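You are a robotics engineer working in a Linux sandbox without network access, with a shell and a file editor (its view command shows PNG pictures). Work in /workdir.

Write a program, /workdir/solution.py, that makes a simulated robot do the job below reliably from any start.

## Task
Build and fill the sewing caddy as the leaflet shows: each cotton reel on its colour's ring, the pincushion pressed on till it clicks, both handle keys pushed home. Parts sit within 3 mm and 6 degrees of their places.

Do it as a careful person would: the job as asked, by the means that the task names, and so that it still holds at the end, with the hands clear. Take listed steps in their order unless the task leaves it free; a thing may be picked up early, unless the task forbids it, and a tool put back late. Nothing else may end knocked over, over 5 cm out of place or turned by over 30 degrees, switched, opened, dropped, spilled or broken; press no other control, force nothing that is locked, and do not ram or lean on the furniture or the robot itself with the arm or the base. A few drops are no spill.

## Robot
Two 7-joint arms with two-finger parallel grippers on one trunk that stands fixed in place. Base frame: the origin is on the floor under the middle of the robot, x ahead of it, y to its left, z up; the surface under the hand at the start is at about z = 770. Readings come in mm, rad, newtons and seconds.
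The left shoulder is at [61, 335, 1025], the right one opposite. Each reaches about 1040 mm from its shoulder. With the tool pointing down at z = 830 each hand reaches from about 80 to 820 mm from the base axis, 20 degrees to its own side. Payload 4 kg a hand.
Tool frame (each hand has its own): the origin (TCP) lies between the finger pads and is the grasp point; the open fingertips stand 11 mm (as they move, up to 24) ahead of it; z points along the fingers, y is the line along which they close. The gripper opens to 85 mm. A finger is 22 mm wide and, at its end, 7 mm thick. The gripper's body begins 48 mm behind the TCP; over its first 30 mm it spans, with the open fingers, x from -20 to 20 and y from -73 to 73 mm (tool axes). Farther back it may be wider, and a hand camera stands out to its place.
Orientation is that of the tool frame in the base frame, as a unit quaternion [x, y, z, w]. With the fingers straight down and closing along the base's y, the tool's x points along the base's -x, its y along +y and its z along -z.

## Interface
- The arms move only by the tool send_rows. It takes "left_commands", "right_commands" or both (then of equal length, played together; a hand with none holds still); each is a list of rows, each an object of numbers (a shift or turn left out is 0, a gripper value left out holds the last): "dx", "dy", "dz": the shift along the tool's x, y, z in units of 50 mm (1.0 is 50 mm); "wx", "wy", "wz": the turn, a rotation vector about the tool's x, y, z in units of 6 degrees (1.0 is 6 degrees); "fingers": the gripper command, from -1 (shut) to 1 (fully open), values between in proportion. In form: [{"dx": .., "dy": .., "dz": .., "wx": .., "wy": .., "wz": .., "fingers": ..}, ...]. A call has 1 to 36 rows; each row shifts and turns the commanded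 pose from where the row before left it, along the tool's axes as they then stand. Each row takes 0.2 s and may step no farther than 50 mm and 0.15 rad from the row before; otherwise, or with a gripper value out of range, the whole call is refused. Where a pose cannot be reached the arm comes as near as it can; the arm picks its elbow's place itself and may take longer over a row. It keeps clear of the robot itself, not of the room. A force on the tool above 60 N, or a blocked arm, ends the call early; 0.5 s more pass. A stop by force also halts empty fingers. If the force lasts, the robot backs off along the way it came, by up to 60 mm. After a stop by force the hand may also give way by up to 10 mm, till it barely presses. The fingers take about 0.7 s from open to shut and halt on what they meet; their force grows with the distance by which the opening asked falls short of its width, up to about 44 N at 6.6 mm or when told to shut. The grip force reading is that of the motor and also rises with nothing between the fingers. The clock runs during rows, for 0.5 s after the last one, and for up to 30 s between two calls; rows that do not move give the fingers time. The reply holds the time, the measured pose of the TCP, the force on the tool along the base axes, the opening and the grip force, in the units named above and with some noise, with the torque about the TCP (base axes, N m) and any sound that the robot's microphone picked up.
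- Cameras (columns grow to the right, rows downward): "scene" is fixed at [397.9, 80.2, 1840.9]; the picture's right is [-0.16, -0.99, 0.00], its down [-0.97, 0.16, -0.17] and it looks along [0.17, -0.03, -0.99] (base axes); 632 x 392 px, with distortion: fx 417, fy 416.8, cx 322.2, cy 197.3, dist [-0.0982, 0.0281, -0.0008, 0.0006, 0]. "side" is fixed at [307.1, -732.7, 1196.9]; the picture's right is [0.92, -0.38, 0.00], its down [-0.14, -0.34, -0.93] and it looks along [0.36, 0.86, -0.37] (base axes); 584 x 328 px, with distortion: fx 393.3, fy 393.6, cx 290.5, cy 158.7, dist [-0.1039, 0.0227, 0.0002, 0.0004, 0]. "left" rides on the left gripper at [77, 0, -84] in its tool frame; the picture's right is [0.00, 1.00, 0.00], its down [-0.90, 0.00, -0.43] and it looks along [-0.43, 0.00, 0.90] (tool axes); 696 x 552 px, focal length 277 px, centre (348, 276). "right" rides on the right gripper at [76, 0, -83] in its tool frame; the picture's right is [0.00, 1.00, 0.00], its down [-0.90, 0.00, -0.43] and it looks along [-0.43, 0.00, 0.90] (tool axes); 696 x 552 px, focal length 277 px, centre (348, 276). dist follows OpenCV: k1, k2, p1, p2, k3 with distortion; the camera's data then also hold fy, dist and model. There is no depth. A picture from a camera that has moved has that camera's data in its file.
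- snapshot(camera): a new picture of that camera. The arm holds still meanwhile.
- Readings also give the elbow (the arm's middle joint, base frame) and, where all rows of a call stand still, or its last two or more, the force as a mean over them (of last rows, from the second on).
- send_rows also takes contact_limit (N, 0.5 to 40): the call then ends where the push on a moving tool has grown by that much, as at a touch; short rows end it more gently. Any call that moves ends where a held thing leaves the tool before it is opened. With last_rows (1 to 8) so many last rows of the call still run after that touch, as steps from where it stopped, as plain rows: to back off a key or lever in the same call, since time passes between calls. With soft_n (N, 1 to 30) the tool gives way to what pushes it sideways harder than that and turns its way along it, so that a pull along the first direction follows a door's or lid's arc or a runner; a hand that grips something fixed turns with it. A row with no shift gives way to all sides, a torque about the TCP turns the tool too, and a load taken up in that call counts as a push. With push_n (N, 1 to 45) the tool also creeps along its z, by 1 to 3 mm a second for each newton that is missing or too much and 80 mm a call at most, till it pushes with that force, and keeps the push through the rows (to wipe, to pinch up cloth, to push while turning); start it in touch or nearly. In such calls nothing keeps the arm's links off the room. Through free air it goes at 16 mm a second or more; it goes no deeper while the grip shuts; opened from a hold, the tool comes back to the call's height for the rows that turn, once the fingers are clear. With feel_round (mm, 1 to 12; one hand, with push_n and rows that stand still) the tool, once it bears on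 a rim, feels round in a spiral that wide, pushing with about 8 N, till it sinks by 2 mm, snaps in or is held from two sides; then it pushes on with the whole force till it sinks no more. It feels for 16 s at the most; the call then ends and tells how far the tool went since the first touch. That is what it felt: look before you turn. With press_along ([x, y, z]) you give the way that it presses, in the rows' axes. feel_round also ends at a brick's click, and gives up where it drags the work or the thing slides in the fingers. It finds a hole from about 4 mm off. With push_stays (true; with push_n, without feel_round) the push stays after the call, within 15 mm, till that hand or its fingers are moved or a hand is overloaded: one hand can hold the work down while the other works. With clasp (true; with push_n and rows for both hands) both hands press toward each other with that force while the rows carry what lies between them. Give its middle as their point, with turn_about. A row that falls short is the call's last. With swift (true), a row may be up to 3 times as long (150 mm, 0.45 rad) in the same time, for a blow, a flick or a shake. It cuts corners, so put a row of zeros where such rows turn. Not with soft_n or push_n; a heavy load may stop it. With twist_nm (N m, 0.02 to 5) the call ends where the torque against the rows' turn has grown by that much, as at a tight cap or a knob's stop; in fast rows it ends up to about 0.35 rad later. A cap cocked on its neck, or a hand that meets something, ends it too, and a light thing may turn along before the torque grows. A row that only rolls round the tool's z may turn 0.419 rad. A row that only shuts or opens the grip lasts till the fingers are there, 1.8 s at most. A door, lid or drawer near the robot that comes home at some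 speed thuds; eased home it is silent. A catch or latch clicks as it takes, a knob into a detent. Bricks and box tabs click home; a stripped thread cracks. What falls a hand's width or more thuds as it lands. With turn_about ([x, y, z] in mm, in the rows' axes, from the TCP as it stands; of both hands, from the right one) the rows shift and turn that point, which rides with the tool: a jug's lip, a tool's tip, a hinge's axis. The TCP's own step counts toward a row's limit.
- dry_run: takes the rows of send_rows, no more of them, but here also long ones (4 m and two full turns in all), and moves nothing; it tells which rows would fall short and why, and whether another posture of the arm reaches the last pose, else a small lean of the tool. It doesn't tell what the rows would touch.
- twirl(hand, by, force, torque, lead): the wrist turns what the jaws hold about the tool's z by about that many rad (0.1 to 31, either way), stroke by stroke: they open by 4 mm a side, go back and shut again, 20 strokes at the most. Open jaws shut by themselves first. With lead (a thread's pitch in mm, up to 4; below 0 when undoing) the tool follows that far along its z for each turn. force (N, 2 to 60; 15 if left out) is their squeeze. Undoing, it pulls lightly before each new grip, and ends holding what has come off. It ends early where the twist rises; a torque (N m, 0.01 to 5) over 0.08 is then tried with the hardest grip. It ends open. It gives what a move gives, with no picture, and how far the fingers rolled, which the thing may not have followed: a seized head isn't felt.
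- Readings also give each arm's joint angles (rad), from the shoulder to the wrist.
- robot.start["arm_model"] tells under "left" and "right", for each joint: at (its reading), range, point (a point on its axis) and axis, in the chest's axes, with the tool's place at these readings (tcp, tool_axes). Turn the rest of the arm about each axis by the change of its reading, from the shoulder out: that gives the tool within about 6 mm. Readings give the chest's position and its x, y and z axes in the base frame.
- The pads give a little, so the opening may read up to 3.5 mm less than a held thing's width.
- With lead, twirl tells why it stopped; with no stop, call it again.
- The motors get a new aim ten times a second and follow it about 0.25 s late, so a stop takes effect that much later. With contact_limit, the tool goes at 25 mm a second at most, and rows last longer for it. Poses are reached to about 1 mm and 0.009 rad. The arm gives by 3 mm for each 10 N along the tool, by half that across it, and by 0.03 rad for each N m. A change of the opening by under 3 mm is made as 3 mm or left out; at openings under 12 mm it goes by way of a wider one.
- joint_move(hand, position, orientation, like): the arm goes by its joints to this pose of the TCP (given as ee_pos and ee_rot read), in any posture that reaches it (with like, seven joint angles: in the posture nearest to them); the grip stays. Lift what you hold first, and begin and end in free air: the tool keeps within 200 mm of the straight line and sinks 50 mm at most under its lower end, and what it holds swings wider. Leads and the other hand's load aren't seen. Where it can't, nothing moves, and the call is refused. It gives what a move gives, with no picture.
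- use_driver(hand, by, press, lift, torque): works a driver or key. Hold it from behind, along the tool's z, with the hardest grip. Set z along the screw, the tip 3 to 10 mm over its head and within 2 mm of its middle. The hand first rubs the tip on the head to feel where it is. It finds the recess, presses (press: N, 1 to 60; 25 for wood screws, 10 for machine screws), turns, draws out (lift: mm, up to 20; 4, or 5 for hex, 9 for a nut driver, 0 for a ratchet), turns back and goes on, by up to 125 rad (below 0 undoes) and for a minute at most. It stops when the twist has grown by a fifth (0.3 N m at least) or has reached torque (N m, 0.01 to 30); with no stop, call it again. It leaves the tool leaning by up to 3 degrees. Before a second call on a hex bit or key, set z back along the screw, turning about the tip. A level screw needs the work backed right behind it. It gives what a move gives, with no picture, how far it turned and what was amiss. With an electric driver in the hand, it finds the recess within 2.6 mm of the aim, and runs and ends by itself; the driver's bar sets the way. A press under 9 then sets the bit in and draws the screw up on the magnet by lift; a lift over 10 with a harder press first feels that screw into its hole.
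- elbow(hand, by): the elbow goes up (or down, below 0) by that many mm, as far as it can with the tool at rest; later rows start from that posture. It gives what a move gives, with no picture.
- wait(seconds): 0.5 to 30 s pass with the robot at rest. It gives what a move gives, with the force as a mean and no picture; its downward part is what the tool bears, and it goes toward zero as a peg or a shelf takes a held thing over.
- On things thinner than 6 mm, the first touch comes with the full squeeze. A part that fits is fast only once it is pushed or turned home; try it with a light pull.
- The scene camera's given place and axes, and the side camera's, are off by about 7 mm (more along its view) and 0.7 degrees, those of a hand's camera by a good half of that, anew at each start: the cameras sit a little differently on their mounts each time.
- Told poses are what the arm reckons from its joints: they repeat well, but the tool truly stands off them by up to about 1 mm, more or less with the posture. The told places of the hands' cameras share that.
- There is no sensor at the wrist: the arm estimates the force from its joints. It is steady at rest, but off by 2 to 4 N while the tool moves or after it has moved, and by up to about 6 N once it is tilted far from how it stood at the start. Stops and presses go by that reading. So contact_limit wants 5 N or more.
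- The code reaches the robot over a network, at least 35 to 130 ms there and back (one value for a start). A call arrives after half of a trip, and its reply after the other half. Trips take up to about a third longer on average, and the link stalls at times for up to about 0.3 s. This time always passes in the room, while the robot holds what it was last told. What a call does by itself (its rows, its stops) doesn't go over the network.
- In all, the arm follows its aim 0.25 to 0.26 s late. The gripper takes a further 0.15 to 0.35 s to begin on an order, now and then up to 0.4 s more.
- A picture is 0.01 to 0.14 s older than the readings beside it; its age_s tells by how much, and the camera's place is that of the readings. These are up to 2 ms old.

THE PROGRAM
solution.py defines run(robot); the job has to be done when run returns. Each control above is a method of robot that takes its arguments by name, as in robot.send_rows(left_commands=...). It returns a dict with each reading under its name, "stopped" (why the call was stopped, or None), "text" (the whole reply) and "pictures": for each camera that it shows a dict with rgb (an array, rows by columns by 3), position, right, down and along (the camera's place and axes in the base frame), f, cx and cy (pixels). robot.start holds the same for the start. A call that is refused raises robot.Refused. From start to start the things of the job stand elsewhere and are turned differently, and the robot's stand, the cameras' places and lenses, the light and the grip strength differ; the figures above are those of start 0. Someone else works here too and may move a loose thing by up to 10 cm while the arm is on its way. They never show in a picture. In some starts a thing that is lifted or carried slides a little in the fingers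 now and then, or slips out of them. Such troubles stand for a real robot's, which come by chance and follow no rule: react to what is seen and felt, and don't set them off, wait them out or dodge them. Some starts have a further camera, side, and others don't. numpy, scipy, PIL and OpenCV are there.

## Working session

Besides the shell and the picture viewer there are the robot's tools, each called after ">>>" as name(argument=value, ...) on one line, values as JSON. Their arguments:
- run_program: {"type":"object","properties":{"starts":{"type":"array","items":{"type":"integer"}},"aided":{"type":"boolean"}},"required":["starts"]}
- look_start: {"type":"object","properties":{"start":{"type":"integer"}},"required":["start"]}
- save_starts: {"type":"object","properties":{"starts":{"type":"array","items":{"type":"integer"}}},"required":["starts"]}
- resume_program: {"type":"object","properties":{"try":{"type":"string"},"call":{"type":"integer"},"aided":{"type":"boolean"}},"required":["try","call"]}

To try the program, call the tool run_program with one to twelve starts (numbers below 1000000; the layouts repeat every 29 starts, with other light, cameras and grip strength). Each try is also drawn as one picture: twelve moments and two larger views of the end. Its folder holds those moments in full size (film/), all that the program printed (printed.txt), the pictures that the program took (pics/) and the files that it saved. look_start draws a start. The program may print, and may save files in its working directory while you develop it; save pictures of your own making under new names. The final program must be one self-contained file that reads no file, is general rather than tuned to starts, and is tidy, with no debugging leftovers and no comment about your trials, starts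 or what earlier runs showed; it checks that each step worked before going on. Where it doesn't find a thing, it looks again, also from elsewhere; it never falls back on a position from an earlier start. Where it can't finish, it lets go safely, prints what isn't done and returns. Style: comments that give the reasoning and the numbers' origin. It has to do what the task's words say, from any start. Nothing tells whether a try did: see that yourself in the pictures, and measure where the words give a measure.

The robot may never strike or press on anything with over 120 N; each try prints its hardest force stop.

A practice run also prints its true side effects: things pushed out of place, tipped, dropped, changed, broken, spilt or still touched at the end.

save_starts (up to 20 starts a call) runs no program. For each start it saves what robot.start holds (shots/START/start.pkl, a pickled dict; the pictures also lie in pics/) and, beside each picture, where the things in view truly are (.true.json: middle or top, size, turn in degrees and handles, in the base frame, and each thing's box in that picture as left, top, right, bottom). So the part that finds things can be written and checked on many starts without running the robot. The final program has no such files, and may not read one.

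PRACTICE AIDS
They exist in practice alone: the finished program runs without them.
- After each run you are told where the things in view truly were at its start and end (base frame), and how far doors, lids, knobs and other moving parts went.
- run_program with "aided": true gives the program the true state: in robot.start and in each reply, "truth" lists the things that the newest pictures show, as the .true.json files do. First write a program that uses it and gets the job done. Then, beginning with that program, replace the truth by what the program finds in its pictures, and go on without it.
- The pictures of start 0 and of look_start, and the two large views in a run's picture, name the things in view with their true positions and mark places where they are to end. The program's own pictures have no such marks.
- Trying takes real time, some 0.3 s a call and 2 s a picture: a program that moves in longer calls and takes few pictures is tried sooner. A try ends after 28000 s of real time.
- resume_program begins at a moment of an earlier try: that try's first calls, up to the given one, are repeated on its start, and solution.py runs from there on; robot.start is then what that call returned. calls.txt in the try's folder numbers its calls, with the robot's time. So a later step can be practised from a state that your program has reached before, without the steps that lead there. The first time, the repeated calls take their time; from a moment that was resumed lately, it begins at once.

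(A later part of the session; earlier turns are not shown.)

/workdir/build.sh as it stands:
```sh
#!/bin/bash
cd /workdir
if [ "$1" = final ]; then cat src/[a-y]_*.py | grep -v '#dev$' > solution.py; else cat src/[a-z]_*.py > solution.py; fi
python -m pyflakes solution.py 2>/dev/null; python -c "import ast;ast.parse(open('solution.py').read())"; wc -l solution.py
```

```bash
cd /workdir; for s in 12356 679699 957264; do echo == $s; sed -n '/===== pincushion/,$p' runs/025_start$s/log.txt | grep -v '^      first\|^   spot\|view ' | cut -c1-170 | grep -v '^   \.' | head -14; awk '$2>185 && $2<300' runs/024_start$s/calls.txt | awk '{printf "%s:%s%s ", $1, $2, ($4=="snapshot"?"*":"")}'; echo; done
```

```text
== 12356
===== pincushion
plan pincushion right tilt 15 w 43 cost 0.9 head -7 
GRIP pincushion 41.9 [-0.85  0.7  -0.25]
  slid? 0.55/131 7.1 0.58/128 8.1 (0.22 0.26 -0.15 | 4.49 0.06 0.20)
line_up pincushion base (664.83 26.61 805.86 | -23.76 0.10 -0.04) [0.91/407, 0.89/450] held (-0.27 1.11 -1.34 | -1.59 -0.03 -0.24) [0.52/75, 0.59/56]
DOWN pincushion 1 [ 0.48 -0.13  1.93] short 0
PRESSED pincushion 20 1.64 [-8.4 -4.7 20. ]
PRESSED pincushion 27 0.49 [-10.   -5.7  25.5]
RESULT ['pin', 'pin', 'pin', 'pin', 'pin', 'reel', 'reel', 'reel', 'reel', 'reel', 'upright', 'upright', 'handle bar', 'key', 'key']
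END real 202.2 cpu 16.71
108:188.0 109:188.4* 110:188.6* 111:191.5 112:192.3 113:195.0 114:196.4 115:198.4 116:199.8 117:199.9* 118:200.1* 119:202.8 120:203.0* 121:204.4 122:204.6* 123:206.7 124:207.6 125:209.3 126:210.9 127:214.2 128:214.6* 129:214.8* 130:218.6 131:219.5 132:220.3 133:221.1 134:223.1 135:224.4 136:225.8 137:227.6 138:228.7 139:228.9* 140:229.1* 141:233.0 142:233.8 143:235.6 144:236.8 145:237.7 146:239.1 147:240.5 148:242.6 149:244.2 150:247.0 151:247.1* 152:248.9 153:249.1* 154:251.5 155:252.4 156:253.7 157:255.5 158:259.0 159:259.4* 160:259.6* 161:262.9 162:263.8 163:264.9 164:265.7 165:267.8 166:269.0 167:270.5 168:271.9 169:273.5 170:275.4 171:275.6* 172:275.7* 173:277.6 174:282.5 175:284.3 176:286.1 177:286.3* 178:286.4* 179:289.8 180:289.9* 181:291.7 182:291.8* 183:294.1 184:295.0 185:296.3 186:298.1 
== 679699
===== pincushion
plan pincushion left tilt 10 w 43 cost 1.0 head -46 
GRIP pincushion 42.9 [ 0.03 -0.02  0.03]
  slid? 0.64/143 10.2 0.66/144 10.9 (-0.08 -0.06 -0.09 | -0.26 0.04 0.22)
line_up pincushion base (618.08 147.25 805.64 | 172.29 0.11 0.03) [0.86/283, 0.89/632] held (0.34 -1.75 0.01 | 0.26 0.03 0.16) [0.58/79, 0.72/64]
DOWN pincushion 1 [ 0.26 -0.02  2.16] short 0
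PRESSED pincushion 20 -0.01 [-4.9  1.4 16.4]
RESULT ['pin', 'pin', 'pin', 'pin', 'pin', 'reel', 'reel', 'reel', 'reel', 'reel', 'upright', 'upright', 'handle bar', 'key', 'key']
END real 217.3 cpu 18.71
87:185.4 88:185.5* 89:187.2 90:187.3* 91:189.0 92:189.8 93:191.4 94:193.0 95:199.3 96:205.7 97:208.7 98:208.7* 99:208.8* 100:212.2 101:213.0 102:213.8 103:216.5 104:217.7 105:218.9 106:219.0* 107:219.1* 108:225.7 109:227.9 110:230.9 111:231.0* 112:232.7 113:232.7* 114:234.6 115:235.4 116:236.2 117:237.4 118:239.0 119:243.7 120:249.4 121:251.0 122:251.1* 123:251.2* 124:254.1 125:254.8 126:255.6 127:256.5 128:259.1 129:260.5 130:262.1 131:263.5 132:263.6* 133:263.7* 134:266.5 135:266.6* 136:268.0 137:268.1* 138:271.9 139:274.6 140:274.6* 141:277.6 142:277.7* 143:280.8 144:281.8 145:281.9* 
== 957264
===== pincushion
plan pincushion left tilt 10 w 43 cost 1.0 head -50 
GRIP pincushion 42.8 [0.6  0.06 0.3 ]
line_up pincushion base (629.98 5.65 806.37 | -34.71 0.16 0.17) [0.90/359, 0.89/563] held (1.05 -1.75 0.16 | -0.97 -0.03 -0.12) [0.55/78, 0.64/45]
DOWN pincushion 1 [ 0.27 -0.55  2.83] short 0
PRESSED pincushion 20 1.17 [-8.1  5.8 18.8]
RESULT ['pin', 'pin', 'pin', 'pin', 'pin', 'reel', 'reel', 'reel', 'reel', 'reel', 'upright', 'upright', 'handle bar', 'key', 'key']
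END real 200.32 cpu 16.74
112:185.3 113:189.8 114:190.1* 115:190.3* 116:193.3 117:194.1 118:194.9 119:195.8 120:198.2 121:199.7 122:201.6 123:203.0 124:203.2* 125:203.3* 126:207.2 127:210.5 128:212.8 129:213.0* 130:214.4 131:214.6* 132:218.5 133:218.6* 134:222.7 135:225.8 136:225.9* 137:229.0 138:231.3 139:231.4* 140:264.4 141:268.5 142:268.6* 143:270.4 144:270.5* 145:272.7 146:273.5 147:275.2 148:276.9 149:281.2 150:283.1 151:287.6 152:287.7* 153:287.9* 154:291.4 155:292.2 156:293.1 157:293.9 158:295.8 159:297.0 160:298.2 161:299.3 162:299.6* 163:299.8* 
```

```bash
cd /workdir; ls runs/024_start957264/pics | grep png | tr '\n' ' ' | cut -c1-1500; echo; awk '$4=="snapshot" && $2<330 {printf "%s:%s ", $1, $2}' runs/024_start957264/calls.txt; echo; awk '$2>270 && $2<345' runs/024_start679699/calls.txt | awk '{printf "%s:%s%s ", $1, $2, ($4=="snapshot"?"*":"")}'
```

```text
000_left.png 000_right.png 000_scene.png 000_side.png 005_right.png 008_left.png 010_left.png 013_left.png 015_left.png 019_left.png 021_left.png 025_right.png 027_right.png 031_right.png 033_right.png 036_right.png 039_left.png 041_right.png 044_left.png 046_left.png 055_left.png 056_right.png 070_right.png 071_left.png 074_left.png 076_left.png 085_left.png 086_right.png 098_right.png 099_left.png 102_right.png 105_right.png 116_right.png 118_left.png 126_left.png 127_right.png 129_right.png 131_right.png 139_right.png 140_left.png 150_left.png 151_right.png 156_left.png 158_left.png 161_right.png 164_right.png 168_right.png 172_left.png 174_left.png 183_left.png 184_right.png 194_left.png 195_right.png 208_right.png 210_right.png 219_right.png 220_left.png 228_left.png 229_right.png 231_right.png 233_right.png 242_right.png 243_left.png 251_left.png 252_right.png 254_right.png 257_right.png 263_right.png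 264_left.png 274_left.png 275_right.png 277_right.png 279_right.png 285_right.png 286_left.png 289_right.png 290_left.png 299_left.png 300_right.png 302_right.png 304_right.png 314_right.png 315_left.png 325_left.png 326_right.png 329_right.png 332_right.png 341_right.png 342_left.png 349_left.png 350_right.png 352_right.png 354_right.png 361_right.png 362_left.png 371_left.png 372_right.png 374_right.png 376_right.png 386_right.png 387_left.png 395_left.png 396_right.png 398_right.png 400_right.png 406_right.png 408_left.png 417_left.png 418_right.png 420_right.png 422_ri

4:11.3 6:14.5 8:18.7 10:21.1 12:23.7 15:28.2 17:30.6 20:36.7 22:39.0 25:45.4 27:47.8 29:50.2 31:61.5 33:65.3 35:67.7 37:69.3 44:84.5 45:84.7 56:99.3 57:99.5 59:103.2 61:105.0 68:117.2 69:117.3 79:131.0 80:131.2 82:136.8 85:140.3 94:162.0 95:162.2 102:172.9 103:173.1 105:177.1 107:178.9 114:190.1 115:190.3 124:203.2 125:203.3 129:213.0 131:214.6 133:218.6 136:225.9 139:231.4 142:268.6 144:270.5 152:287.7 153:287.9 162:299.6 163:299.8 175:319.9 177:321.8 
138:271.9 139:274.6 140:274.6* 141:277.6 142:277.7* 143:280.8 144:281.8 145:281.9* 146:314.7 147:318.5 148:318.6* 149:320.2 150:320.3* 151:322.4 152:323.3 153:325.0 154:326.6 155:331.5 156:336.4 157:336.4* 158:336.6* 159:339.8 160:340.6 161:341.3 162:342.1 163:344.1 
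```

```bash
cd /workdir; ls runs/024_start679699/pics | grep png | awk -F_ '$1>140 && $1<205' | tr '\n' ' '; echo;  ls runs/024_start12356/pics | grep png | awk -F_ '$1>130 && $1<205' | tr '\n' ' '; python3 - <<'EOF'
import cv2, numpy as np
d='/workdir/runs/024_start957264/pics/'
fs=['156_left','158_left','161_right','164_right','168_right','172_left','174_left','183_left','184_right']
ims=[]
for f in fs:
    im=cv2.imread(d+f+'.png')[0:420,70:630]; cv2.putText(im,f,(5,18),0,0.6,(0,0,255),2); ims.append(im)
cv2.imwrite('/workdir/tmp/m.png',np.vstack([np.hstack(ims[i:i+3]) for i in range(0,9,3)]))
EOF
```

```text
147_left.png 148_right.png 158_right.png 159_left.png 161_left.png 164_left.png 167_right.png 169_right.png 172_right.png 176_left.png 178_left.png 186_left.png 187_right.png 196_left.png 197_right.png 
133_right.png 134_left.png 142_left.png 143_right.png 146_right.png 148_right.png 155_right.png 156_left.png 167_right.png 168_left.png 180_right.png 182_right.png 189_right.png 190_left.png 202_left.png 203_right.png 
```

View /workdir/tmp/m.png

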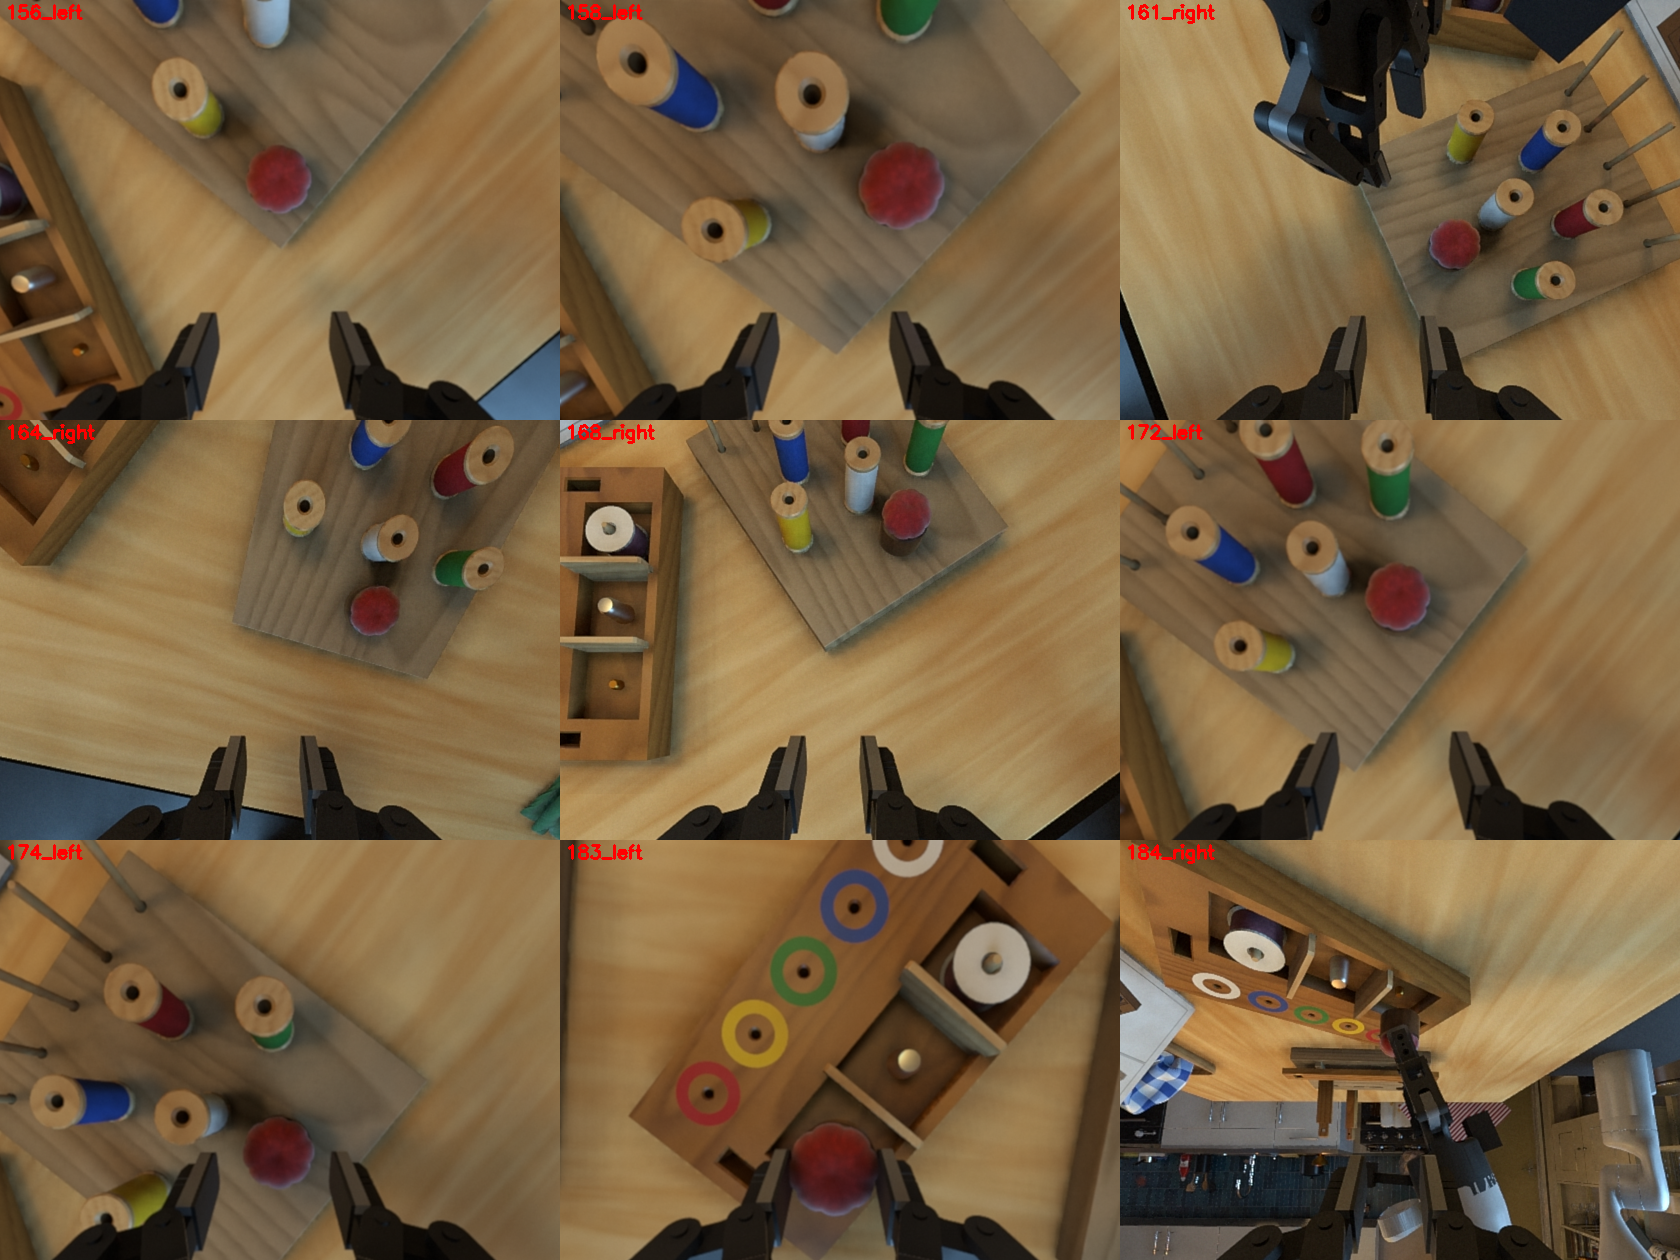

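```bash
cd /workdir; for f in runs/01[5-9]_*/log.txt runs/020_*/log.txt; do awk -v f=$f '/^line_up pincushion/{split($0,a,"held"); h=substr(a[2],1,42)} /^DOWN pincushion/{if(o)print o; o=substr(f,6,16) h " " $3 " " $4 $5" "$6" "$7" "$8; on=1; next} on&&/^CAUGHT/{o=o" C"$NF} on&&/^(PRESSED|PUSHED) pinc/{o=o" P"$3":"$4} /^=====/{on=0} /^CHECK pincushion/{o=o" CHECK"} END{if(o)print o}' $f; done | cut -c1-150 | tail -48
```

```text
018_start74/log. (-0.38 -0.23 -0.52 | -1.56 -0.03 -0.14) [ 1 [0.08 -0.43 1.38] short P20:-0.88
018_start75/log. (1.00 -0.69 0.15 | 0.17 0.02 0.06) [0.57/ 1 [-0.23-0.32 2.12] short 0 P20:0.21
018_start76/log. (1.00 -1.42 -0.20 | -0.30 -0.01 -0.06) [0 1 [0.65 -0.19 2.18] short P20:1.84 P27:-1.13
018_start77/log. (0.20 -0.32 0.56 | -1.33 -0.04 -0.11) [0. 1 [0.490.4 2.04] short 0 P20:0.76
018_start78/log. (0.25 -0.11 -0.45 | 0.10 0.05 0.28) [0.48 1 [0.64 -0.33 1.79] short P20:0.63
018_start79/log. (1.01 -0.55 0.31 | 2.98 -0.01 -0.03) [0.5 1 [0.010.11 8.18] short 0 C1.51] P20:0.16
019_start80/log. (0.09 -0.74 0.04 | -2.38 -0.01 -0.01) [0. 1 [-0.04-0.21 8.17] short 0 C2.67] P20:2.29 P27:0.52
019_start81/log. (0.18 -0.05 0.07 | 0.64 -0.01 0.00) [0.47 1 [0.50.48 2.39] short 0 P20:1.45 P27:-5.64
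019_start82/log. (-0.00 -0.00 0.02 | 1.71 -0.01 -0.04) [0. 1 [-0.06-0.57 1.23] short 0 P20:-0.91
019_start83/log. (0.12 -0.12 0.03 | 0.22 0.00 0.01) [0.51/ 1 [-1.320.81 7.3 ] short C2.86] P20:2.33 P27:1.28
019_start84/log. (0.89 -1.18 -0.07 | -0.01 -0.03 -0.15) [0 1 [0.69 -0.3 2.22] short P20:0.95
019_start85/log. (1.13 -0.97 0.04 | 0.89 0.01 0.04) [0.46/ 1 [-0.610.37 7.88] short 0 C1.83] P20:0.48
019_start86/log. (1.25 -0.88 -0.06 | 2.27 0.05 0.22) [0.49 1 [-0.070.26 1.48] short 0 P20:0.22
019_start87/log. (0.14 -0.56 -0.28 | -1.61 0.00 0.01) [0.5 1 [0.76 -0.18 2.21] short P20:0.11
019_start88/log. (0.42 -0.61 0.20 | -0.36 -0.03 -0.08) [0. 1 [-0.110.16 2.3 ] short P20:0.45
019_start89/log. (0.89 -1.01 -0.76 | 4.01 0.03 0.01) [0.45 1 [-0.56-0.36 7.21] short 0 C1.73] P20:-0.6
019_start90/log. (0.85 -1.21 -0.74 | 3.21 -0.49 -0.38) [0. 1 [0.410.17 2.5 ] short CHECK P22:-1.06
019_start91/log. (0.65 -1.27 0.33 | -0.98 0.02 0.04) [0.62 1 [-0.0.01 2.24] short 0 P20:0.97
020_start10940/l (0.05 -0.29 -0.05 | -0.04 -0.00 -0.02) [0 1 [-0.140.16 2.18] short 0 P20:1.45 P27:-6.13
020_start116039/ (0.12 -0.42 0.81 | -0.84 0.01 0.06) [0.62 1 [0.1 0.57 19.65] short
020_start116039/ (0.07 -0.08 0.04 | 0.19 -0.02 -0.09) [0.6 2 [0.39 -0.17 19.49] short
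020_start116039/ (-0.01 0.02 0.03 | -0.19 -0.01 -0.03) [0. 3 [0.28 -0.19 19.21] short
020_start116039/ (-0.07 -0.13 0.01 | -0.77 -0.01 -0.04) [0 4 [0.37 0.24 19.27] short
020_start116039/ (0.38 -0.51 0.91 | 2.42 0.03 0.15) [0.51/ 1 [0.58 0.16 19.38] short
020_start116039/ (0.40 -0.24 0.18 | 1.01 -0.00 0.00) [0.53 2 [0.23 1.06 18.73] short
020_start116039/ (-0.35 0.40 0.06 | 0.34 0.00 0.02) [0.56/ 3 [-0.-0.14 19.28] short 0
020_start116039/ (-0.03 0.00 -0.03 | -0.68 0.02 0.05) [0.5 4 [0.22 0.19 19.21] short
020_start116039/ (0.00 -0.23 0.56 | -0.82 -0.02 -0.02) [0. 1 [0.65 1.23 18.75] short
020_start116039/ (0.12 -0.22 0.20 | -0.72 -0.01 -0.02) [0. 2 [0.98 0.8 19.11] short
020_start116039/ (0.08 1.05 1.68 | 2.35 -0.22 0.46) [0.41/ 1 [-0.841.94 17.74] short 0
020_start116039/ (-0.18 0.05 -0.10 | 0.19 -0.13 0.12) [0.5 2 [1.09 1.64 16.33] short
020_start116039/ (-0.04 0.63 0.12 | -2.46 0.18 -0.12) [0.4 3 [-1.132.58 10.53] short 0
020_start116039/ (0.48 -0.75 -0.65 | 1.47 -0.01 -0.15) [0. 1 [0.76 1.34 15.71] short
020_start116039/ (-0.50 0.94 0.05 | -0.74 0.00 0.07) [0.63 2 [0.08 0.23 18.19] short
020_start116039/ (-0.06 0.12 0.04 | -0.09 -0.00 -0.01) [0. 3 [-0.250.52 17.29] short 0
020_start116039/ (-0.05 -0.31 0.06 | -1.37 -0.00 -0.07) [0 4 [0.17 0.72 12.66] short
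020_start116039/ (0.75 -1.42 1.00 | -1.01 0.08 0.33) [0.61 1 [-0.240.08 16.45] short 0
020_start116039/ (-0.02 0.03 -0.07 | -0.23 0.02 0.07) [0.5 2 [0.49 -0.19 3.18] short C2.69] P20:1.52 P27:-0.55 CHECK P22:-0.52 P30:-0.62 P38:-0.92
020_start225544/ (1.45 -1.04 0.26 | 1.42 -0.01 -0.03) [0.6 1 [0.320.35 2.08] short 0 P20:0.62
020_start2905/lo (1.05 -2.11 -0.63 | 1.56 -0.02 -0.17) [0. 1 [-0.09-0.79 2.58] short 0 P20:0.98
020_start292941/ (-1.21 4.69 -0.73 | 1.03 0.04 0.20) [0.61 1 [0.350.41 0.96] short 0 P20:-1.05
020_start35794/l (0.96 -1.33 0.62 | 0.83 0.02 0.13) [0.42/ 1 [0.890.32 2.17] short 0 P20:0.7
020_start435013/ (1.06 -1.43 -0.09 | 2.72 -0.01 -0.08) [0. 1 [0.16 -0.01 2.27] short P20:0.64
020_start585872/ (0.33 -0.03 0.10 | 0.34 0.01 0.05) [0.60/ 1 [0.420.52 2.59] short 0 P20:1.7 P27:-6.26
020_start6125/lo (1.02 -1.28 -0.23 | -0.54 -0.01 -0.09) [0 1 [0.51 -0.14 2.32] short P20:0.95
020_start72509/l (0.49 -1.72 -0.28 | 1.29 0.00 0.01) [0.59 1 [0.310.22 2.28] short 0 P20:0.78
020_start783015/ (0.83 -1.33 -0.11 | 2.43 0.01 0.07) [0.35 1 [0.360.83 2.91] short 0 P20:1.35
020_start966673/ (0.84 -1.39 0.54 | -0.45 0.01 0.10) [0.58 1 [0.62 -0.28 2.23] short P20:0.57
```

```bash
cd /workdir; ./build.sh; echo "DROP.update({'divider':.2,'ribbon spool':.4,'thimble':.8,'pincushion':.4,'pin':.15,'reel':.15,'upright':.3,'handle bar':.3,'key':.6})" >> solution.py
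```

```text
2314 solution.py
```

>>> run_program(starts=[92,94,96,98,100,102,104,106,108,110])

```text
start 92: the program ran to its end; ended at 1029 s after 607 calls; force stops 0; side effects: none; picture: runs/026_start92/film.png
truly, at the start (base frame, mm): sewing caddy base middle [562.0, 130.0, 795.0], turned -58.0 degrees; caddy divider middle [656.0, 508.0, 802.0], turned -105.0 degrees; caddy upright middle [743.0, 484.0, 851.0], turned -105.0 degrees; handle key middle [571.0, 531.0, 803.0], turned -15.0 degrees; caddy divider middle [640.0, 450.0, 802.0], turned -105.0 degrees; caddy upright middle [727.0, 426.0, 851.0], turned -105.0 degrees; handle key middle [555.0, 473.0, 803.0], turned -15.0 degrees; caddy handle bar middle [624.0, 373.0, 812.0], turned -15.0 degrees; spool pin middle [659.0, -86.0, 817.0], turned -90.0 degrees; red cotton reel middle [593.0, -206.0, 820.0], turned -90.0 degrees; spool pin middle [658.0, -128.0, 817.0], turned -90.0 degrees; yellow cotton reel middle [533.0, -98.0, 820.0], turned -90.0 degrees; spool pin middle [658.0, -170.0, 817.0], turned -90.0 degrees; green cotton reel middle [533.0, -242.0, 820.0], turned -90.0 degrees; spool pin middle [658.0, -212.0, 817.0], turned -90.0 degrees; blue cotton reel middle [593.0, -134.0, 820.0], turned -90.0 degrees
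truly, at the end (base frame, mm): sewing caddy base middle [562.0, 130.0, 795.0], turned -58.0 degrees; caddy divider middle [511.0, 142.0, 805.0], turned -58.0 degrees; caddy upright middle [498.0, 234.0, 855.0], turned -58.0 degrees; handle key middle [499.0, 232.0, 920.0], turned 122.0 degrees; caddy divider middle [549.0, 80.0, 805.0], turned 122.0 degrees; caddy upright middle [626.0, 26.0, 855.0], turned -58.0 degrees; handle key middle [624.0, 29.0, 919.0], turned -58.0 degrees; caddy handle bar middle [561.0, 131.0, 906.0], turned -58.0 degrees; spool pin middle [652.0, 73.0, 824.0], turned -78.0 degrees; red cotton reel middle [550.0, 237.0, 832.0], turned -108.0 degrees; spool pin middle [627.0, 114.0, 824.0], turned -67.0 degrees; yellow cotton reel middle [576.0, 196.0, 832.0], turned -69.0 degrees; spool pin middle [602.0, 155.0, 824.0], turned -78.0 degrees; green cotton reel middle [601.0, 156.0, 832.0], turned -86.0 degrees; spool pin middle [577.0, 196.0, 824.0], turned -79.0 degrees; blue cotton reel middle [627.0, 113.0, 832.0], turned -53.0 degrees
Trouble: the divider slipped out of the left hand
Trouble: the thimble slipped out of the left hand
Trouble: the pin slipped out of the right hand
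Trouble: the key slipped out of the left hand
The caddy is built and filled.

start 94: the program ran to its end; ended at 1467 s after 808 calls; force stops 0; side effects: none; picture: runs/026_start94/film.png
truly, at the start (base frame, mm): sewing caddy base middle [677.0, 107.0, 795.0], turned 152.0 degrees; caddy divider middle [679.0, 506.0, 802.0], turned -90.0 degrees; caddy upright middle [667.0, 565.0, 845.0], turned 85.0 degrees; handle key middle [591.0, 506.0, 803.0], turned 0.0 degrees; caddy divider middle [680.0, 446.0, 802.0], turned -90.0 degrees; caddy upright middle [770.0, 447.0, 851.0], turned -90.0 degrees; handle key middle [592.0, 446.0, 803.0], turned 0.0 degrees; caddy handle bar middle [685.0, 368.0, 812.0], turned 0.0 degrees; spool pin middle [655.0, -87.0, 817.0], turned -65.0 degrees; red cotton reel middle [646.0, -223.0, 820.0], turned -65.0 degrees; spool pin middle [672.0, -125.0, 817.0], turned -65.0 degrees; yellow cotton reel middle [546.0, -151.0, 820.0], turned -65.0 degrees; spool pin middle [690.0, -163.0, 817.0], turned -65.0 degrees; green cotton reel middle [607.0, -281.0, 820.0], turned -65.0 degrees; spool pin middle [708.0, -201.0, 817.0], turned -65.0 degrees; blue cotton reel middle [616.0, -158.0, 820.0], turned -65.0 degrees
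truly, at the end (base frame, mm): sewing caddy base middle [678.0, 107.0, 795.0], turned 152.0 degrees; caddy divider middle [727.0, 122.0, 805.0], turned 152.0 degrees; caddy upright middle [785.0, 50.0, 855.0], turned -28.0 degrees; handle key middle [783.0, 52.0, 919.0], turned -28.0 degrees; caddy divider middle [663.0, 156.0, 805.0], turned -28.0 degrees; caddy upright middle [570.0, 165.0, 855.0], turned -28.0 degrees; handle key middle [572.0, 164.0, 919.0], turned 152.0 degrees; caddy handle bar middle [677.0, 108.0, 906.0], turned -28.0 degrees; spool pin middle [571.0, 111.0, 824.0], turned -15.0 degrees; red cotton reel middle [741.0, 21.0, 832.0], turned -4.0 degrees; spool pin middle [613.0, 89.0, 824.0], turned -38.0 degrees; yellow cotton reel middle [699.0, 42.0, 832.0], turned -48.0 degrees; spool pin middle [655.0, 66.0, 824.0], turned -48.0 degrees; green cotton reel middle [656.0, 67.0, 832.0], turned -76.0 degrees; spool pin middle [698.0, 43.0, 825.0], turned -45.0 degrees; blue cotton reel middle [613.0, 88.0, 832.0], turned 168.0 degrees
Trouble: the divider slipped out of the left hand
Trouble: the thimble slipped out of the left hand
Trouble: the reel slipped out of the right hand
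Trouble: the handle bar slipped out of the left hand
Trouble: the key slipped out of the left hand
Trouble: the key missed its hole
The caddy is built and filled.

start 96: the program ran to its end; ended at 1465 s after 769 calls; force stops 0; side effects: none; picture: runs/026_start96/film.png
truly, at the start (base frame, mm): sewing caddy base middle [643.0, -19.0, 795.0], turned -14.0 degrees; caddy divider middle [629.0, 382.0, 802.0], turned -92.0 degrees; caddy upright middle [619.0, 479.0, 845.0], turned 154.0 degrees; handle key middle [541.0, 385.0, 803.0], turned -2.0 degrees; caddy divider middle [627.0, 322.0, 802.0], turned -92.0 degrees; caddy upright middle [717.0, 319.0, 851.0], turned -92.0 degrees; handle key middle [539.0, 325.0, 803.0], turned -2.0 degrees; caddy handle bar middle [629.0, 244.0, 812.0], turned -2.0 degrees; spool pin middle [760.0, -196.0, 817.0], turned -90.0 degrees; red cotton reel middle [695.0, -316.0, 820.0], turned -90.0 degrees; spool pin middle [760.0, -238.0, 817.0], turned -90.0 degrees; yellow cotton reel middle [635.0, -208.0, 820.0], turned -90.0 degrees; spool pin middle [760.0, -280.0, 817.0], turned -90.0 degrees; green cotton reel middle [635.0, -352.0, 820.0], turned -90.0 degrees; spool pin middle [760.0, -322.0, 817.0], turned -90.0 degrees; blue cotton reel middle [695.0, -244.0, 820.0], turned -90.0 degrees
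truly, at the end (base frame, mm): sewing caddy base middle [643.0, -19.0, 795.0], turned -14.0 degrees; caddy divider middle [598.0, -45.0, 805.0], turned -14.0 degrees; caddy upright middle [524.0, 12.0, 855.0], turned -14.0 degrees; handle key middle [526.0, 11.0, 919.0], turned 166.0 degrees; caddy divider middle [669.0, -63.0, 805.0], turned 166.0 degrees; caddy upright middle [761.0, -49.0, 855.0], turned 166.0 degrees; handle key middle [759.0, -48.0, 919.0], turned -14.0 degrees; caddy handle bar middle [643.0, -19.0, 906.0], turned -14.0 degrees; spool pin middle [747.0, 3.0, 824.0], turned -84.0 degrees; red cotton reel middle [562.0, 51.0, 832.0], turned -54.0 degrees; spool pin middle [700.0, 15.0, 825.0], turned -73.0 degrees; yellow cotton reel middle [607.0, 39.0, 832.0], turned -72.0 degrees; spool pin middle [654.0, 27.0, 824.0], turned -54.0 degrees; green cotton reel middle [654.0, 27.0, 832.0], turned -54.0 degrees; spool pin middle [608.0, 39.0, 824.0], turned -55.0 degrees; blue cotton reel middle [700.0, 16.0, 832.0], turned -82.0 degrees
Trouble: the divider slipped out of the left hand
Trouble: the divider isn't where it was
Trouble: the ribbon spool slipped out of the right hand
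Trouble: the thimble slipped out of the right hand
Trouble: the pincushion slipped out of the right hand
Trouble: the left hand fell short of where it was to go
Trouble: the left hand fell short of where it was to go
Trouble: the left hand fell short of where it was to go
Trouble: the left hand fell short of where it was to go
Trouble: the reel slipped out of the right hand
Trouble: the upright slipped out of the left hand
Trouble: the upright slipped out of the left hand
Trouble: the key slipped out of the left hand
The caddy is built and filled.

start 98: the program ran to its end; ended at 1134 s after 627 calls; force stops 0; side effects: none; picture: runs/026_start98/film.png
truly, at the start (base frame, mm): sewing caddy base middle [563.0, 12.0, 795.0], turned 69.0 degrees; caddy divider middle [655.0, 400.0, 802.0], turned -90.0 degrees; caddy upright middle [761.0, 449.0, 845.0], turned -107.0 degrees; handle key middle [567.0, 400.0, 803.0], turned 0.0 degrees; caddy divider middle [655.0, 340.0, 802.0], turned -90.0 degrees; caddy upright middle [745.0, 340.0, 851.0], turned -90.0 degrees; handle key middle [567.0, 340.0, 803.0], turned 0.0 degrees; caddy handle bar middle [660.0, 262.0, 812.0], turned 0.0 degrees; spool pin middle [687.0, -197.0, 817.0], turned -84.0 degrees; red cotton reel middle [635.0, -323.0, 820.0], turned -84.0 degrees; spool pin middle [692.0, -239.0, 817.0], turned -84.0 degrees; yellow cotton reel middle [564.0, -222.0, 820.0], turned -84.0 degrees; spool pin middle [696.0, -281.0, 817.0], turned -84.0 degrees; green cotton reel middle [579.0, -365.0, 820.0], turned -84.0 degrees; spool pin middle [701.0, -322.0, 817.0], turned -84.0 degrees; blue cotton reel middle [628.0, -252.0, 820.0], turned -84.0 degrees
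truly, at the end (base frame, mm): sewing caddy base middle [563.0, 13.0, 795.0], turned 69.0 degrees; caddy divider middle [584.0, -34.0, 805.0], turned -111.0 degrees; caddy upright middle [520.0, -102.0, 855.0], turned -111.0 degrees; handle key middle [520.0, -99.0, 919.0], turned -111.0 degrees; caddy divider middle [610.0, 33.0, 805.0], turned -111.0 degrees; caddy upright middle [607.0, 126.0, 855.0], turned -111.0 degrees; handle key middle [606.0, 124.0, 919.0], turned 69.0 degrees; caddy handle bar middle [564.0, 13.0, 906.0], turned -111.0 degrees; spool pin middle [554.0, 119.0, 824.0], turned -61.0 degrees; red cotton reel middle [486.0, -60.0, 832.0], turned -43.0 degrees; spool pin middle [536.0, 74.0, 824.0], turned -51.0 degrees; yellow cotton reel middle [502.0, -16.0, 832.0], turned -62.0 degrees; spool pin middle [519.0, 29.0, 824.0], turned -51.0 degrees; green cotton reel middle [520.0, 29.0, 832.0], turned -33.0 degrees; spool pin middle [502.0, -16.0, 824.0], turned -41.0 degrees; blue cotton reel middle [536.0, 75.0, 832.0], turned -41.0 degrees
Trouble: the thimble slipped out of the right hand
Trouble: the pin slipped out of the right hand
Trouble: no hand can get at the pin
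Trouble: no hand can get at the pin
Trouble: no hand can get at the pin
Trouble: no hand can get at the pin
Trouble: no hand can get at the pin
Trouble: no hand can get at the pin
Trouble: no hand can get at the pin
Trouble: no hand can get at the pin
Trouble: no hand can get at the pin
Trouble: no hand can get at the pin
Trouble: no hand can get at the pin
Trouble: no hand can get at the pin
Trouble: no hand can get at the pin
Trouble: no hand can get at the pin
Trouble: no hand can get at the pin
Trouble: no hand can get at the pin
Trouble: no hand can get at the pin
Trouble: no hand can get at the pin
Trouble: no hand can get at the pin
Trouble: no hand can get at the pin
Trouble: no hand can get at the pin
Trouble: no hand can get at the pin
Trouble: no hand can get at the pin
Trouble: no hand can get at the pin
Trouble: no hand can get at the pin
Trouble: no hand can get at the pin
Trouble: no hand can get at the pin
Trouble: no hand can get at the pin
Trouble: no hand can get at the pin
Trouble: the reel slipped out of the right hand
Trouble: the upright slipped out of the left hand
Trouble: the handle bar slipped out of the left hand
Not done: pin

start 100: the simulator could not run this start; take another

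start 102: the program ran to its end; ended at 1023 s after 612 calls; force stops 0; side effects: none; picture: runs/026_start102/film.png
truly, at the start (base frame, mm): sewing caddy base middle [679.0, 84.0, 795.0], turned 69.0 degrees; caddy divider middle [681.0, 481.0, 802.0], turned -101.0 degrees; caddy upright middle [770.0, 465.0, 851.0], turned -101.0 degrees; handle key middle [595.0, 497.0, 803.0], turned -11.0 degrees; caddy divider middle [670.0, 422.0, 802.0], turned -101.0 degrees; caddy upright middle [758.0, 406.0, 851.0], turned -101.0 degrees; handle key middle [584.0, 438.0, 803.0], turned -11.0 degrees; caddy handle bar middle [661.0, 345.0, 812.0], turned -11.0 degrees; spool pin middle [680.0, -124.0, 817.0], turned -89.0 degrees; red cotton reel middle [617.0, -245.0, 820.0], turned -89.0 degrees; spool pin middle [680.0, -166.0, 817.0], turned -89.0 degrees; yellow cotton reel middle [555.0, -138.0, 820.0], turned -89.0 degrees; spool pin middle [681.0, -208.0, 817.0], turned -89.0 degrees; green cotton reel middle [558.0, -282.0, 820.0], turned -89.0 degrees; spool pin middle [682.0, -250.0, 817.0], turned -89.0 degrees; blue cotton reel middle [616.0, -173.0, 820.0], turned -89.0 degrees
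truly, at the end (base frame, mm): sewing caddy base middle [679.0, 84.0, 795.0], turned 69.0 degrees; caddy divider middle [700.0, 37.0, 805.0], turned -112.0 degrees; caddy upright middle [634.0, -30.0, 855.0], turned -111.0 degrees; handle key middle [635.0, -27.0, 919.0], turned -111.0 degrees; caddy divider middle [726.0, 104.0, 805.0], turned -111.0 degrees; caddy upright middle [723.0, 198.0, 855.0], turned -111.0 degrees; handle key middle [723.0, 196.0, 919.0], turned 69.0 degrees; caddy handle bar middle [679.0, 84.0, 906.0], turned -111.0 degrees; spool pin middle [670.0, 191.0, 824.0], turned -91.0 degrees; red cotton reel middle [600.0, 11.0, 832.0], turned -73.0 degrees; spool pin middle [653.0, 146.0, 824.0], turned -93.0 degrees; yellow cotton reel middle [617.0, 55.0, 832.0], turned -52.0 degrees; spool pin middle [635.0, 101.0, 824.0], turned -62.0 degrees; green cotton reel middle [635.0, 101.0, 832.0], turned -11.0 degrees; spool pin middle [617.0, 56.0, 825.0], turned -63.0 degrees; blue cotton reel middle [652.0, 146.0, 832.0], turned -41.0 degrees
Trouble: the thimble slipped out of the left hand
Trouble: the pincushion slipped out of the right hand
Trouble: the upright missed its seat
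The caddy is built and filled.

start 104: the program ran to its end; ended at 1118 s after 635 calls; force stops 0; side effects: none; picture: runs/026_start104/film.png
truly, at the start (base frame, mm): sewing caddy base middle [553.0, 2.0, 795.0], turned -33.0 degrees; caddy divider middle [673.0, 384.0, 802.0], turned -91.0 degrees; caddy upright middle [672.0, 453.0, 845.0], turned 50.0 degrees; handle key middle [585.0, 385.0, 803.0], turned -1.0 degrees; caddy divider middle [672.0, 324.0, 802.0], turned -91.0 degrees; caddy upright middle [762.0, 322.0, 851.0], turned -91.0 degrees; handle key middle [584.0, 325.0, 803.0], turned -1.0 degrees; caddy handle bar middle [676.0, 246.0, 812.0], turned -1.0 degrees; spool pin middle [588.0, -199.0, 817.0], turned -59.0 degrees; red cotton reel middle [594.0, -336.0, 820.0], turned -59.0 degrees; spool pin middle [610.0, -236.0, 817.0], turned -59.0 degrees; yellow cotton reel middle [487.0, -274.0, 820.0], turned -59.0 degrees; spool pin middle [631.0, -272.0, 817.0], turned -59.0 degrees; green cotton reel middle [561.0, -397.0, 820.0], turned -59.0 degrees; spool pin middle [653.0, -308.0, 817.0], turned -59.0 degrees; blue cotton reel middle [557.0, -274.0, 820.0], turned -59.0 degrees
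truly, at the end (base frame, mm): sewing caddy base middle [553.0, 2.0, 795.0], turned -33.0 degrees; caddy divider middle [502.0, -9.0, 805.0], turned 147.0 degrees; caddy upright middle [451.0, 69.0, 855.0], turned -33.0 degrees; handle key middle [452.0, 68.0, 919.0], turned 147.0 degrees; caddy divider middle [563.0, -48.0, 805.0], turned 146.0 degrees; caddy upright middle [655.0, -65.0, 855.0], turned 147.0 degrees; handle key middle [652.0, -63.0, 919.0], turned -33.0 degrees; caddy handle bar middle [552.0, 2.0, 906.0], turned -33.0 degrees; spool pin middle [659.0, -11.0, 824.0], turned -43.0 degrees; red cotton reel middle [498.0, 93.0, 832.0], turned -34.0 degrees; spool pin middle [619.0, 15.0, 824.0], turned -44.0 degrees; yellow cotton reel middle [538.0, 67.0, 832.0], turned -42.0 degrees; spool pin middle [578.0, 42.0, 824.0], turned -23.0 degrees; green cotton reel middle [578.0, 41.0, 832.0], turned -23.0 degrees; spool pin middle [538.0, 68.0, 824.0], turned -24.0 degrees; blue cotton reel middle [619.0, 15.0, 832.0], turned -44.0 degrees
Trouble: the ribbon spool slipped out of the right hand
Trouble: the thimble slipped out of the right hand
Trouble: the reel isn't where it was
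The caddy is built and filled.

start 106: the program ran to its end; ended at 1143 s after 681 calls; force stops 0; side effects: none; picture: runs/026_start106/film.png
truly, at the start (base frame, mm): sewing caddy base middle [635.0, 22.0, 795.0], turned 81.0 degrees; caddy divider middle [681.0, 389.0, 802.0], turned -92.0 degrees; caddy upright middle [741.0, 453.0, 845.0], turned -68.0 degrees; handle key middle [593.0, 392.0, 803.0], turned -2.0 degrees; caddy divider middle [679.0, 329.0, 802.0], turned -92.0 degrees; caddy upright middle [769.0, 327.0, 851.0], turned -92.0 degrees; handle key middle [591.0, 332.0, 803.0], turned -2.0 degrees; caddy handle bar middle [682.0, 251.0, 812.0], turned -2.0 degrees; spool pin middle [693.0, -191.0, 817.0], turned -88.0 degrees; red cotton reel middle [632.0, -313.0, 820.0], turned -88.0 degrees; spool pin middle [694.0, -233.0, 817.0], turned -88.0 degrees; yellow cotton reel middle [569.0, -208.0, 820.0], turned -88.0 degrees; spool pin middle [696.0, -275.0, 817.0], turned -88.0 degrees; green cotton reel middle [573.0, -351.0, 820.0], turned -88.0 degrees; spool pin middle [697.0, -317.0, 817.0], turned -88.0 degrees; blue cotton reel middle [630.0, -241.0, 820.0], turned -88.0 degrees
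truly, at the end (base frame, mm): sewing caddy base middle [635.0, 22.0, 795.0], turned 81.0 degrees; caddy divider middle [665.0, -19.0, 805.0], turned -99.0 degrees; caddy upright middle [616.0, -99.0, 855.0], turned -99.0 degrees; handle key middle [617.0, -96.0, 919.0], turned -99.0 degrees; caddy divider middle [676.0, 52.0, 805.0], turned -98.0 degrees; caddy upright middle [653.0, 143.0, 855.0], turned -99.0 degrees; handle key middle [652.0, 139.0, 919.0], turned 81.0 degrees; caddy handle bar middle [634.0, 22.0, 906.0], turned -99.0 degrees; spool pin middle [602.0, 124.0, 824.0], turned -59.0 degrees; red cotton reel middle [574.0, -66.0, 832.0], turned -59.0 degrees; spool pin middle [595.0, 77.0, 825.0], turned -58.0 degrees; yellow cotton reel middle [580.0, -19.0, 832.0], turned -74.0 degrees; spool pin middle [588.0, 30.0, 824.0], turned -59.0 degrees; green cotton reel middle [589.0, 30.0, 832.0], turned -59.0 degrees; spool pin middle [581.0, -18.0, 824.0], turned -58.0 degrees; blue cotton reel middle [596.0, 76.0, 832.0], turned -64.0 degrees
Trouble: the thimble slipped out of the left hand
Trouble: the upright slipped out of the left hand
Trouble: the key slipped out of the left hand
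Trouble: the key slipped out of the left hand
The caddy is built and filled.

start 108: the program ran to its end; ended at 1450 s after 803 calls; force stops 0; side effects: none; picture: runs/026_start108/film.png
truly, at the start (base frame, mm): sewing caddy base middle [650.0, -29.0, 795.0], turned 14.0 degrees; caddy divider middle [672.0, 345.0, 802.0], turned -92.0 degrees; caddy upright middle [789.0, 400.0, 845.0], turned -169.0 degrees; handle key middle [584.0, 348.0, 803.0], turned -2.0 degrees; caddy divider middle [670.0, 285.0, 802.0], turned -92.0 degrees; caddy upright middle [760.0, 281.0, 851.0], turned -92.0 degrees; handle key middle [582.0, 288.0, 803.0], turned -2.0 degrees; caddy handle bar middle [672.0, 207.0, 812.0], turned -2.0 degrees; spool pin middle [684.0, -234.0, 817.0], turned -79.0 degrees; red cotton reel middle [643.0, -364.0, 820.0], turned -79.0 degrees; spool pin middle [692.0, -275.0, 817.0], turned -79.0 degrees; yellow cotton reel middle [564.0, -270.0, 820.0], turned -79.0 degrees; spool pin middle [700.0, -317.0, 817.0], turned -79.0 degrees; green cotton reel middle [591.0, -411.0, 820.0], turned -79.0 degrees; spool pin middle [708.0, -358.0, 817.0], turned -79.0 degrees; blue cotton reel middle [630.0, -294.0, 820.0], turned -79.0 degrees
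truly, at the end (base frame, mm): sewing caddy base middle [650.0, -29.0, 795.0], turned 14.0 degrees; caddy divider middle [624.0, -73.0, 805.0], turned -166.0 degrees; caddy upright middle [531.0, -59.0, 855.0], turned -166.0 degrees; handle key middle [533.0, -59.0, 919.0], turned -166.0 degrees; caddy divider middle [694.0, -55.0, 805.0], turned -166.0 degrees; caddy upright middle [768.0, 1.0, 855.0], turned -166.0 degrees; handle key middle [765.0, 0.0, 919.0], turned 14.0 degrees; caddy handle bar middle [650.0, -29.0, 906.0], turned 14.0 degrees; spool pin middle [731.0, 40.0, 824.0], turned -36.0 degrees; red cotton reel middle [546.0, -8.0, 832.0], turned -45.0 degrees; spool pin middle [685.0, 28.0, 824.0], turned -43.0 degrees; yellow cotton reel middle [592.0, 4.0, 832.0], turned -56.0 degrees; spool pin middle [638.0, 16.0, 824.0], turned -43.0 degrees; green cotton reel middle [638.0, 17.0, 832.0], turned -36.0 degrees; spool pin middle [592.0, 5.0, 824.0], turned -46.0 degrees; blue cotton reel middle [685.0, 27.0, 832.0], turned -34.0 degrees
Trouble: the thimble slipped out of the right hand
Trouble: the reel isn't where it was
Trouble: the reel slipped out of the right hand
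Trouble: the upright slipped out of the left hand
Trouble: the key slipped out of the right hand
Trouble: the left hand fell short of where it was to go
Trouble: the right hand fell short of where it was to go
Trouble: the right hand fell short of where it was to go
Trouble: the right hand fell short of where it was to go
Trouble: the right hand fell short of where it was to go
Trouble: the right hand fell short of where it was to go
Trouble: the key slipped out of the left hand
The caddy is built and filled.

start 110: the program ran to its end; ended at 1285 s after 735 calls; force stops 0; side effects: none; picture: runs/026_start110/film.png
truly, at the start (base frame, mm): sewing caddy base middle [616.0, 30.0, 795.0], turned -152.0 degrees; caddy divider middle [670.0, 387.0, 802.0], turned -87.0 degrees; caddy upright middle [716.0, 452.0, 845.0], turned -95.0 degrees; handle key middle [582.0, 382.0, 803.0], turned 3.0 degrees; caddy divider middle [673.0, 327.0, 802.0], turned -87.0 degrees; caddy upright middle [763.0, 331.0, 851.0], turned -87.0 degrees; handle key middle [585.0, 323.0, 803.0], turned 3.0 degrees; caddy handle bar middle [682.0, 249.0, 812.0], turned 3.0 degrees; spool pin middle [702.0, -209.0, 817.0], turned -72.0 degrees; red cotton reel middle [676.0, -343.0, 820.0], turned -72.0 degrees; spool pin middle [714.0, -249.0, 817.0], turned -72.0 degrees; yellow cotton reel middle [586.0, -258.0, 820.0], turned -72.0 degrees; spool pin middle [727.0, -289.0, 817.0], turned -72.0 degrees; green cotton reel middle [630.0, -395.0, 820.0], turned -72.0 degrees; spool pin middle [740.0, -329.0, 817.0], turned -72.0 degrees; blue cotton reel middle [654.0, -274.0, 820.0], turned -72.0 degrees
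truly, at the end (base frame, mm): sewing caddy base middle [616.0, 30.0, 795.0], turned -152.0 degrees; caddy divider middle [631.0, 79.0, 805.0], turned -152.0 degrees; caddy upright middle [724.0, 87.0, 855.0], turned -152.0 degrees; handle key middle [721.0, 85.0, 919.0], turned 28.0 degrees; caddy divider middle [566.0, 45.0, 805.0], turned -152.0 degrees; caddy upright middle [508.0, -27.0, 855.0], turned -152.0 degrees; handle key middle [510.0, -26.0, 919.0], turned -152.0 degrees; caddy handle bar middle [615.0, 30.0, 906.0], turned 28.0 degrees; spool pin middle [553.0, -56.0, 824.0], turned -52.0 degrees; red cotton reel middle [722.0, 33.0, 832.0], turned -11.0 degrees; spool pin middle [595.0, -34.0, 824.0], turned -52.0 degrees; yellow cotton reel middle [681.0, 11.0, 832.0], turned -81.0 degrees; spool pin middle [638.0, -11.0, 824.0], turned -52.0 degrees; green cotton reel middle [638.0, -11.0, 832.0], turned -43.0 degrees; spool pin middle [680.0, 11.0, 824.0], turned -43.0 degrees; blue cotton reel middle [595.0, -33.0, 832.0], turned -50.0 degrees
Trouble: the divider slipped out of the left hand
Trouble: the divider missed its seat
Trouble: the divider slipped out of the left hand
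Trouble: the ribbon spool slipped out of the right hand
Trouble: the thimble slipped out of the right hand
Trouble: the pincushion slipped out of the right hand
Trouble: the key slipped out of the left hand
The caddy is built and filled.
```

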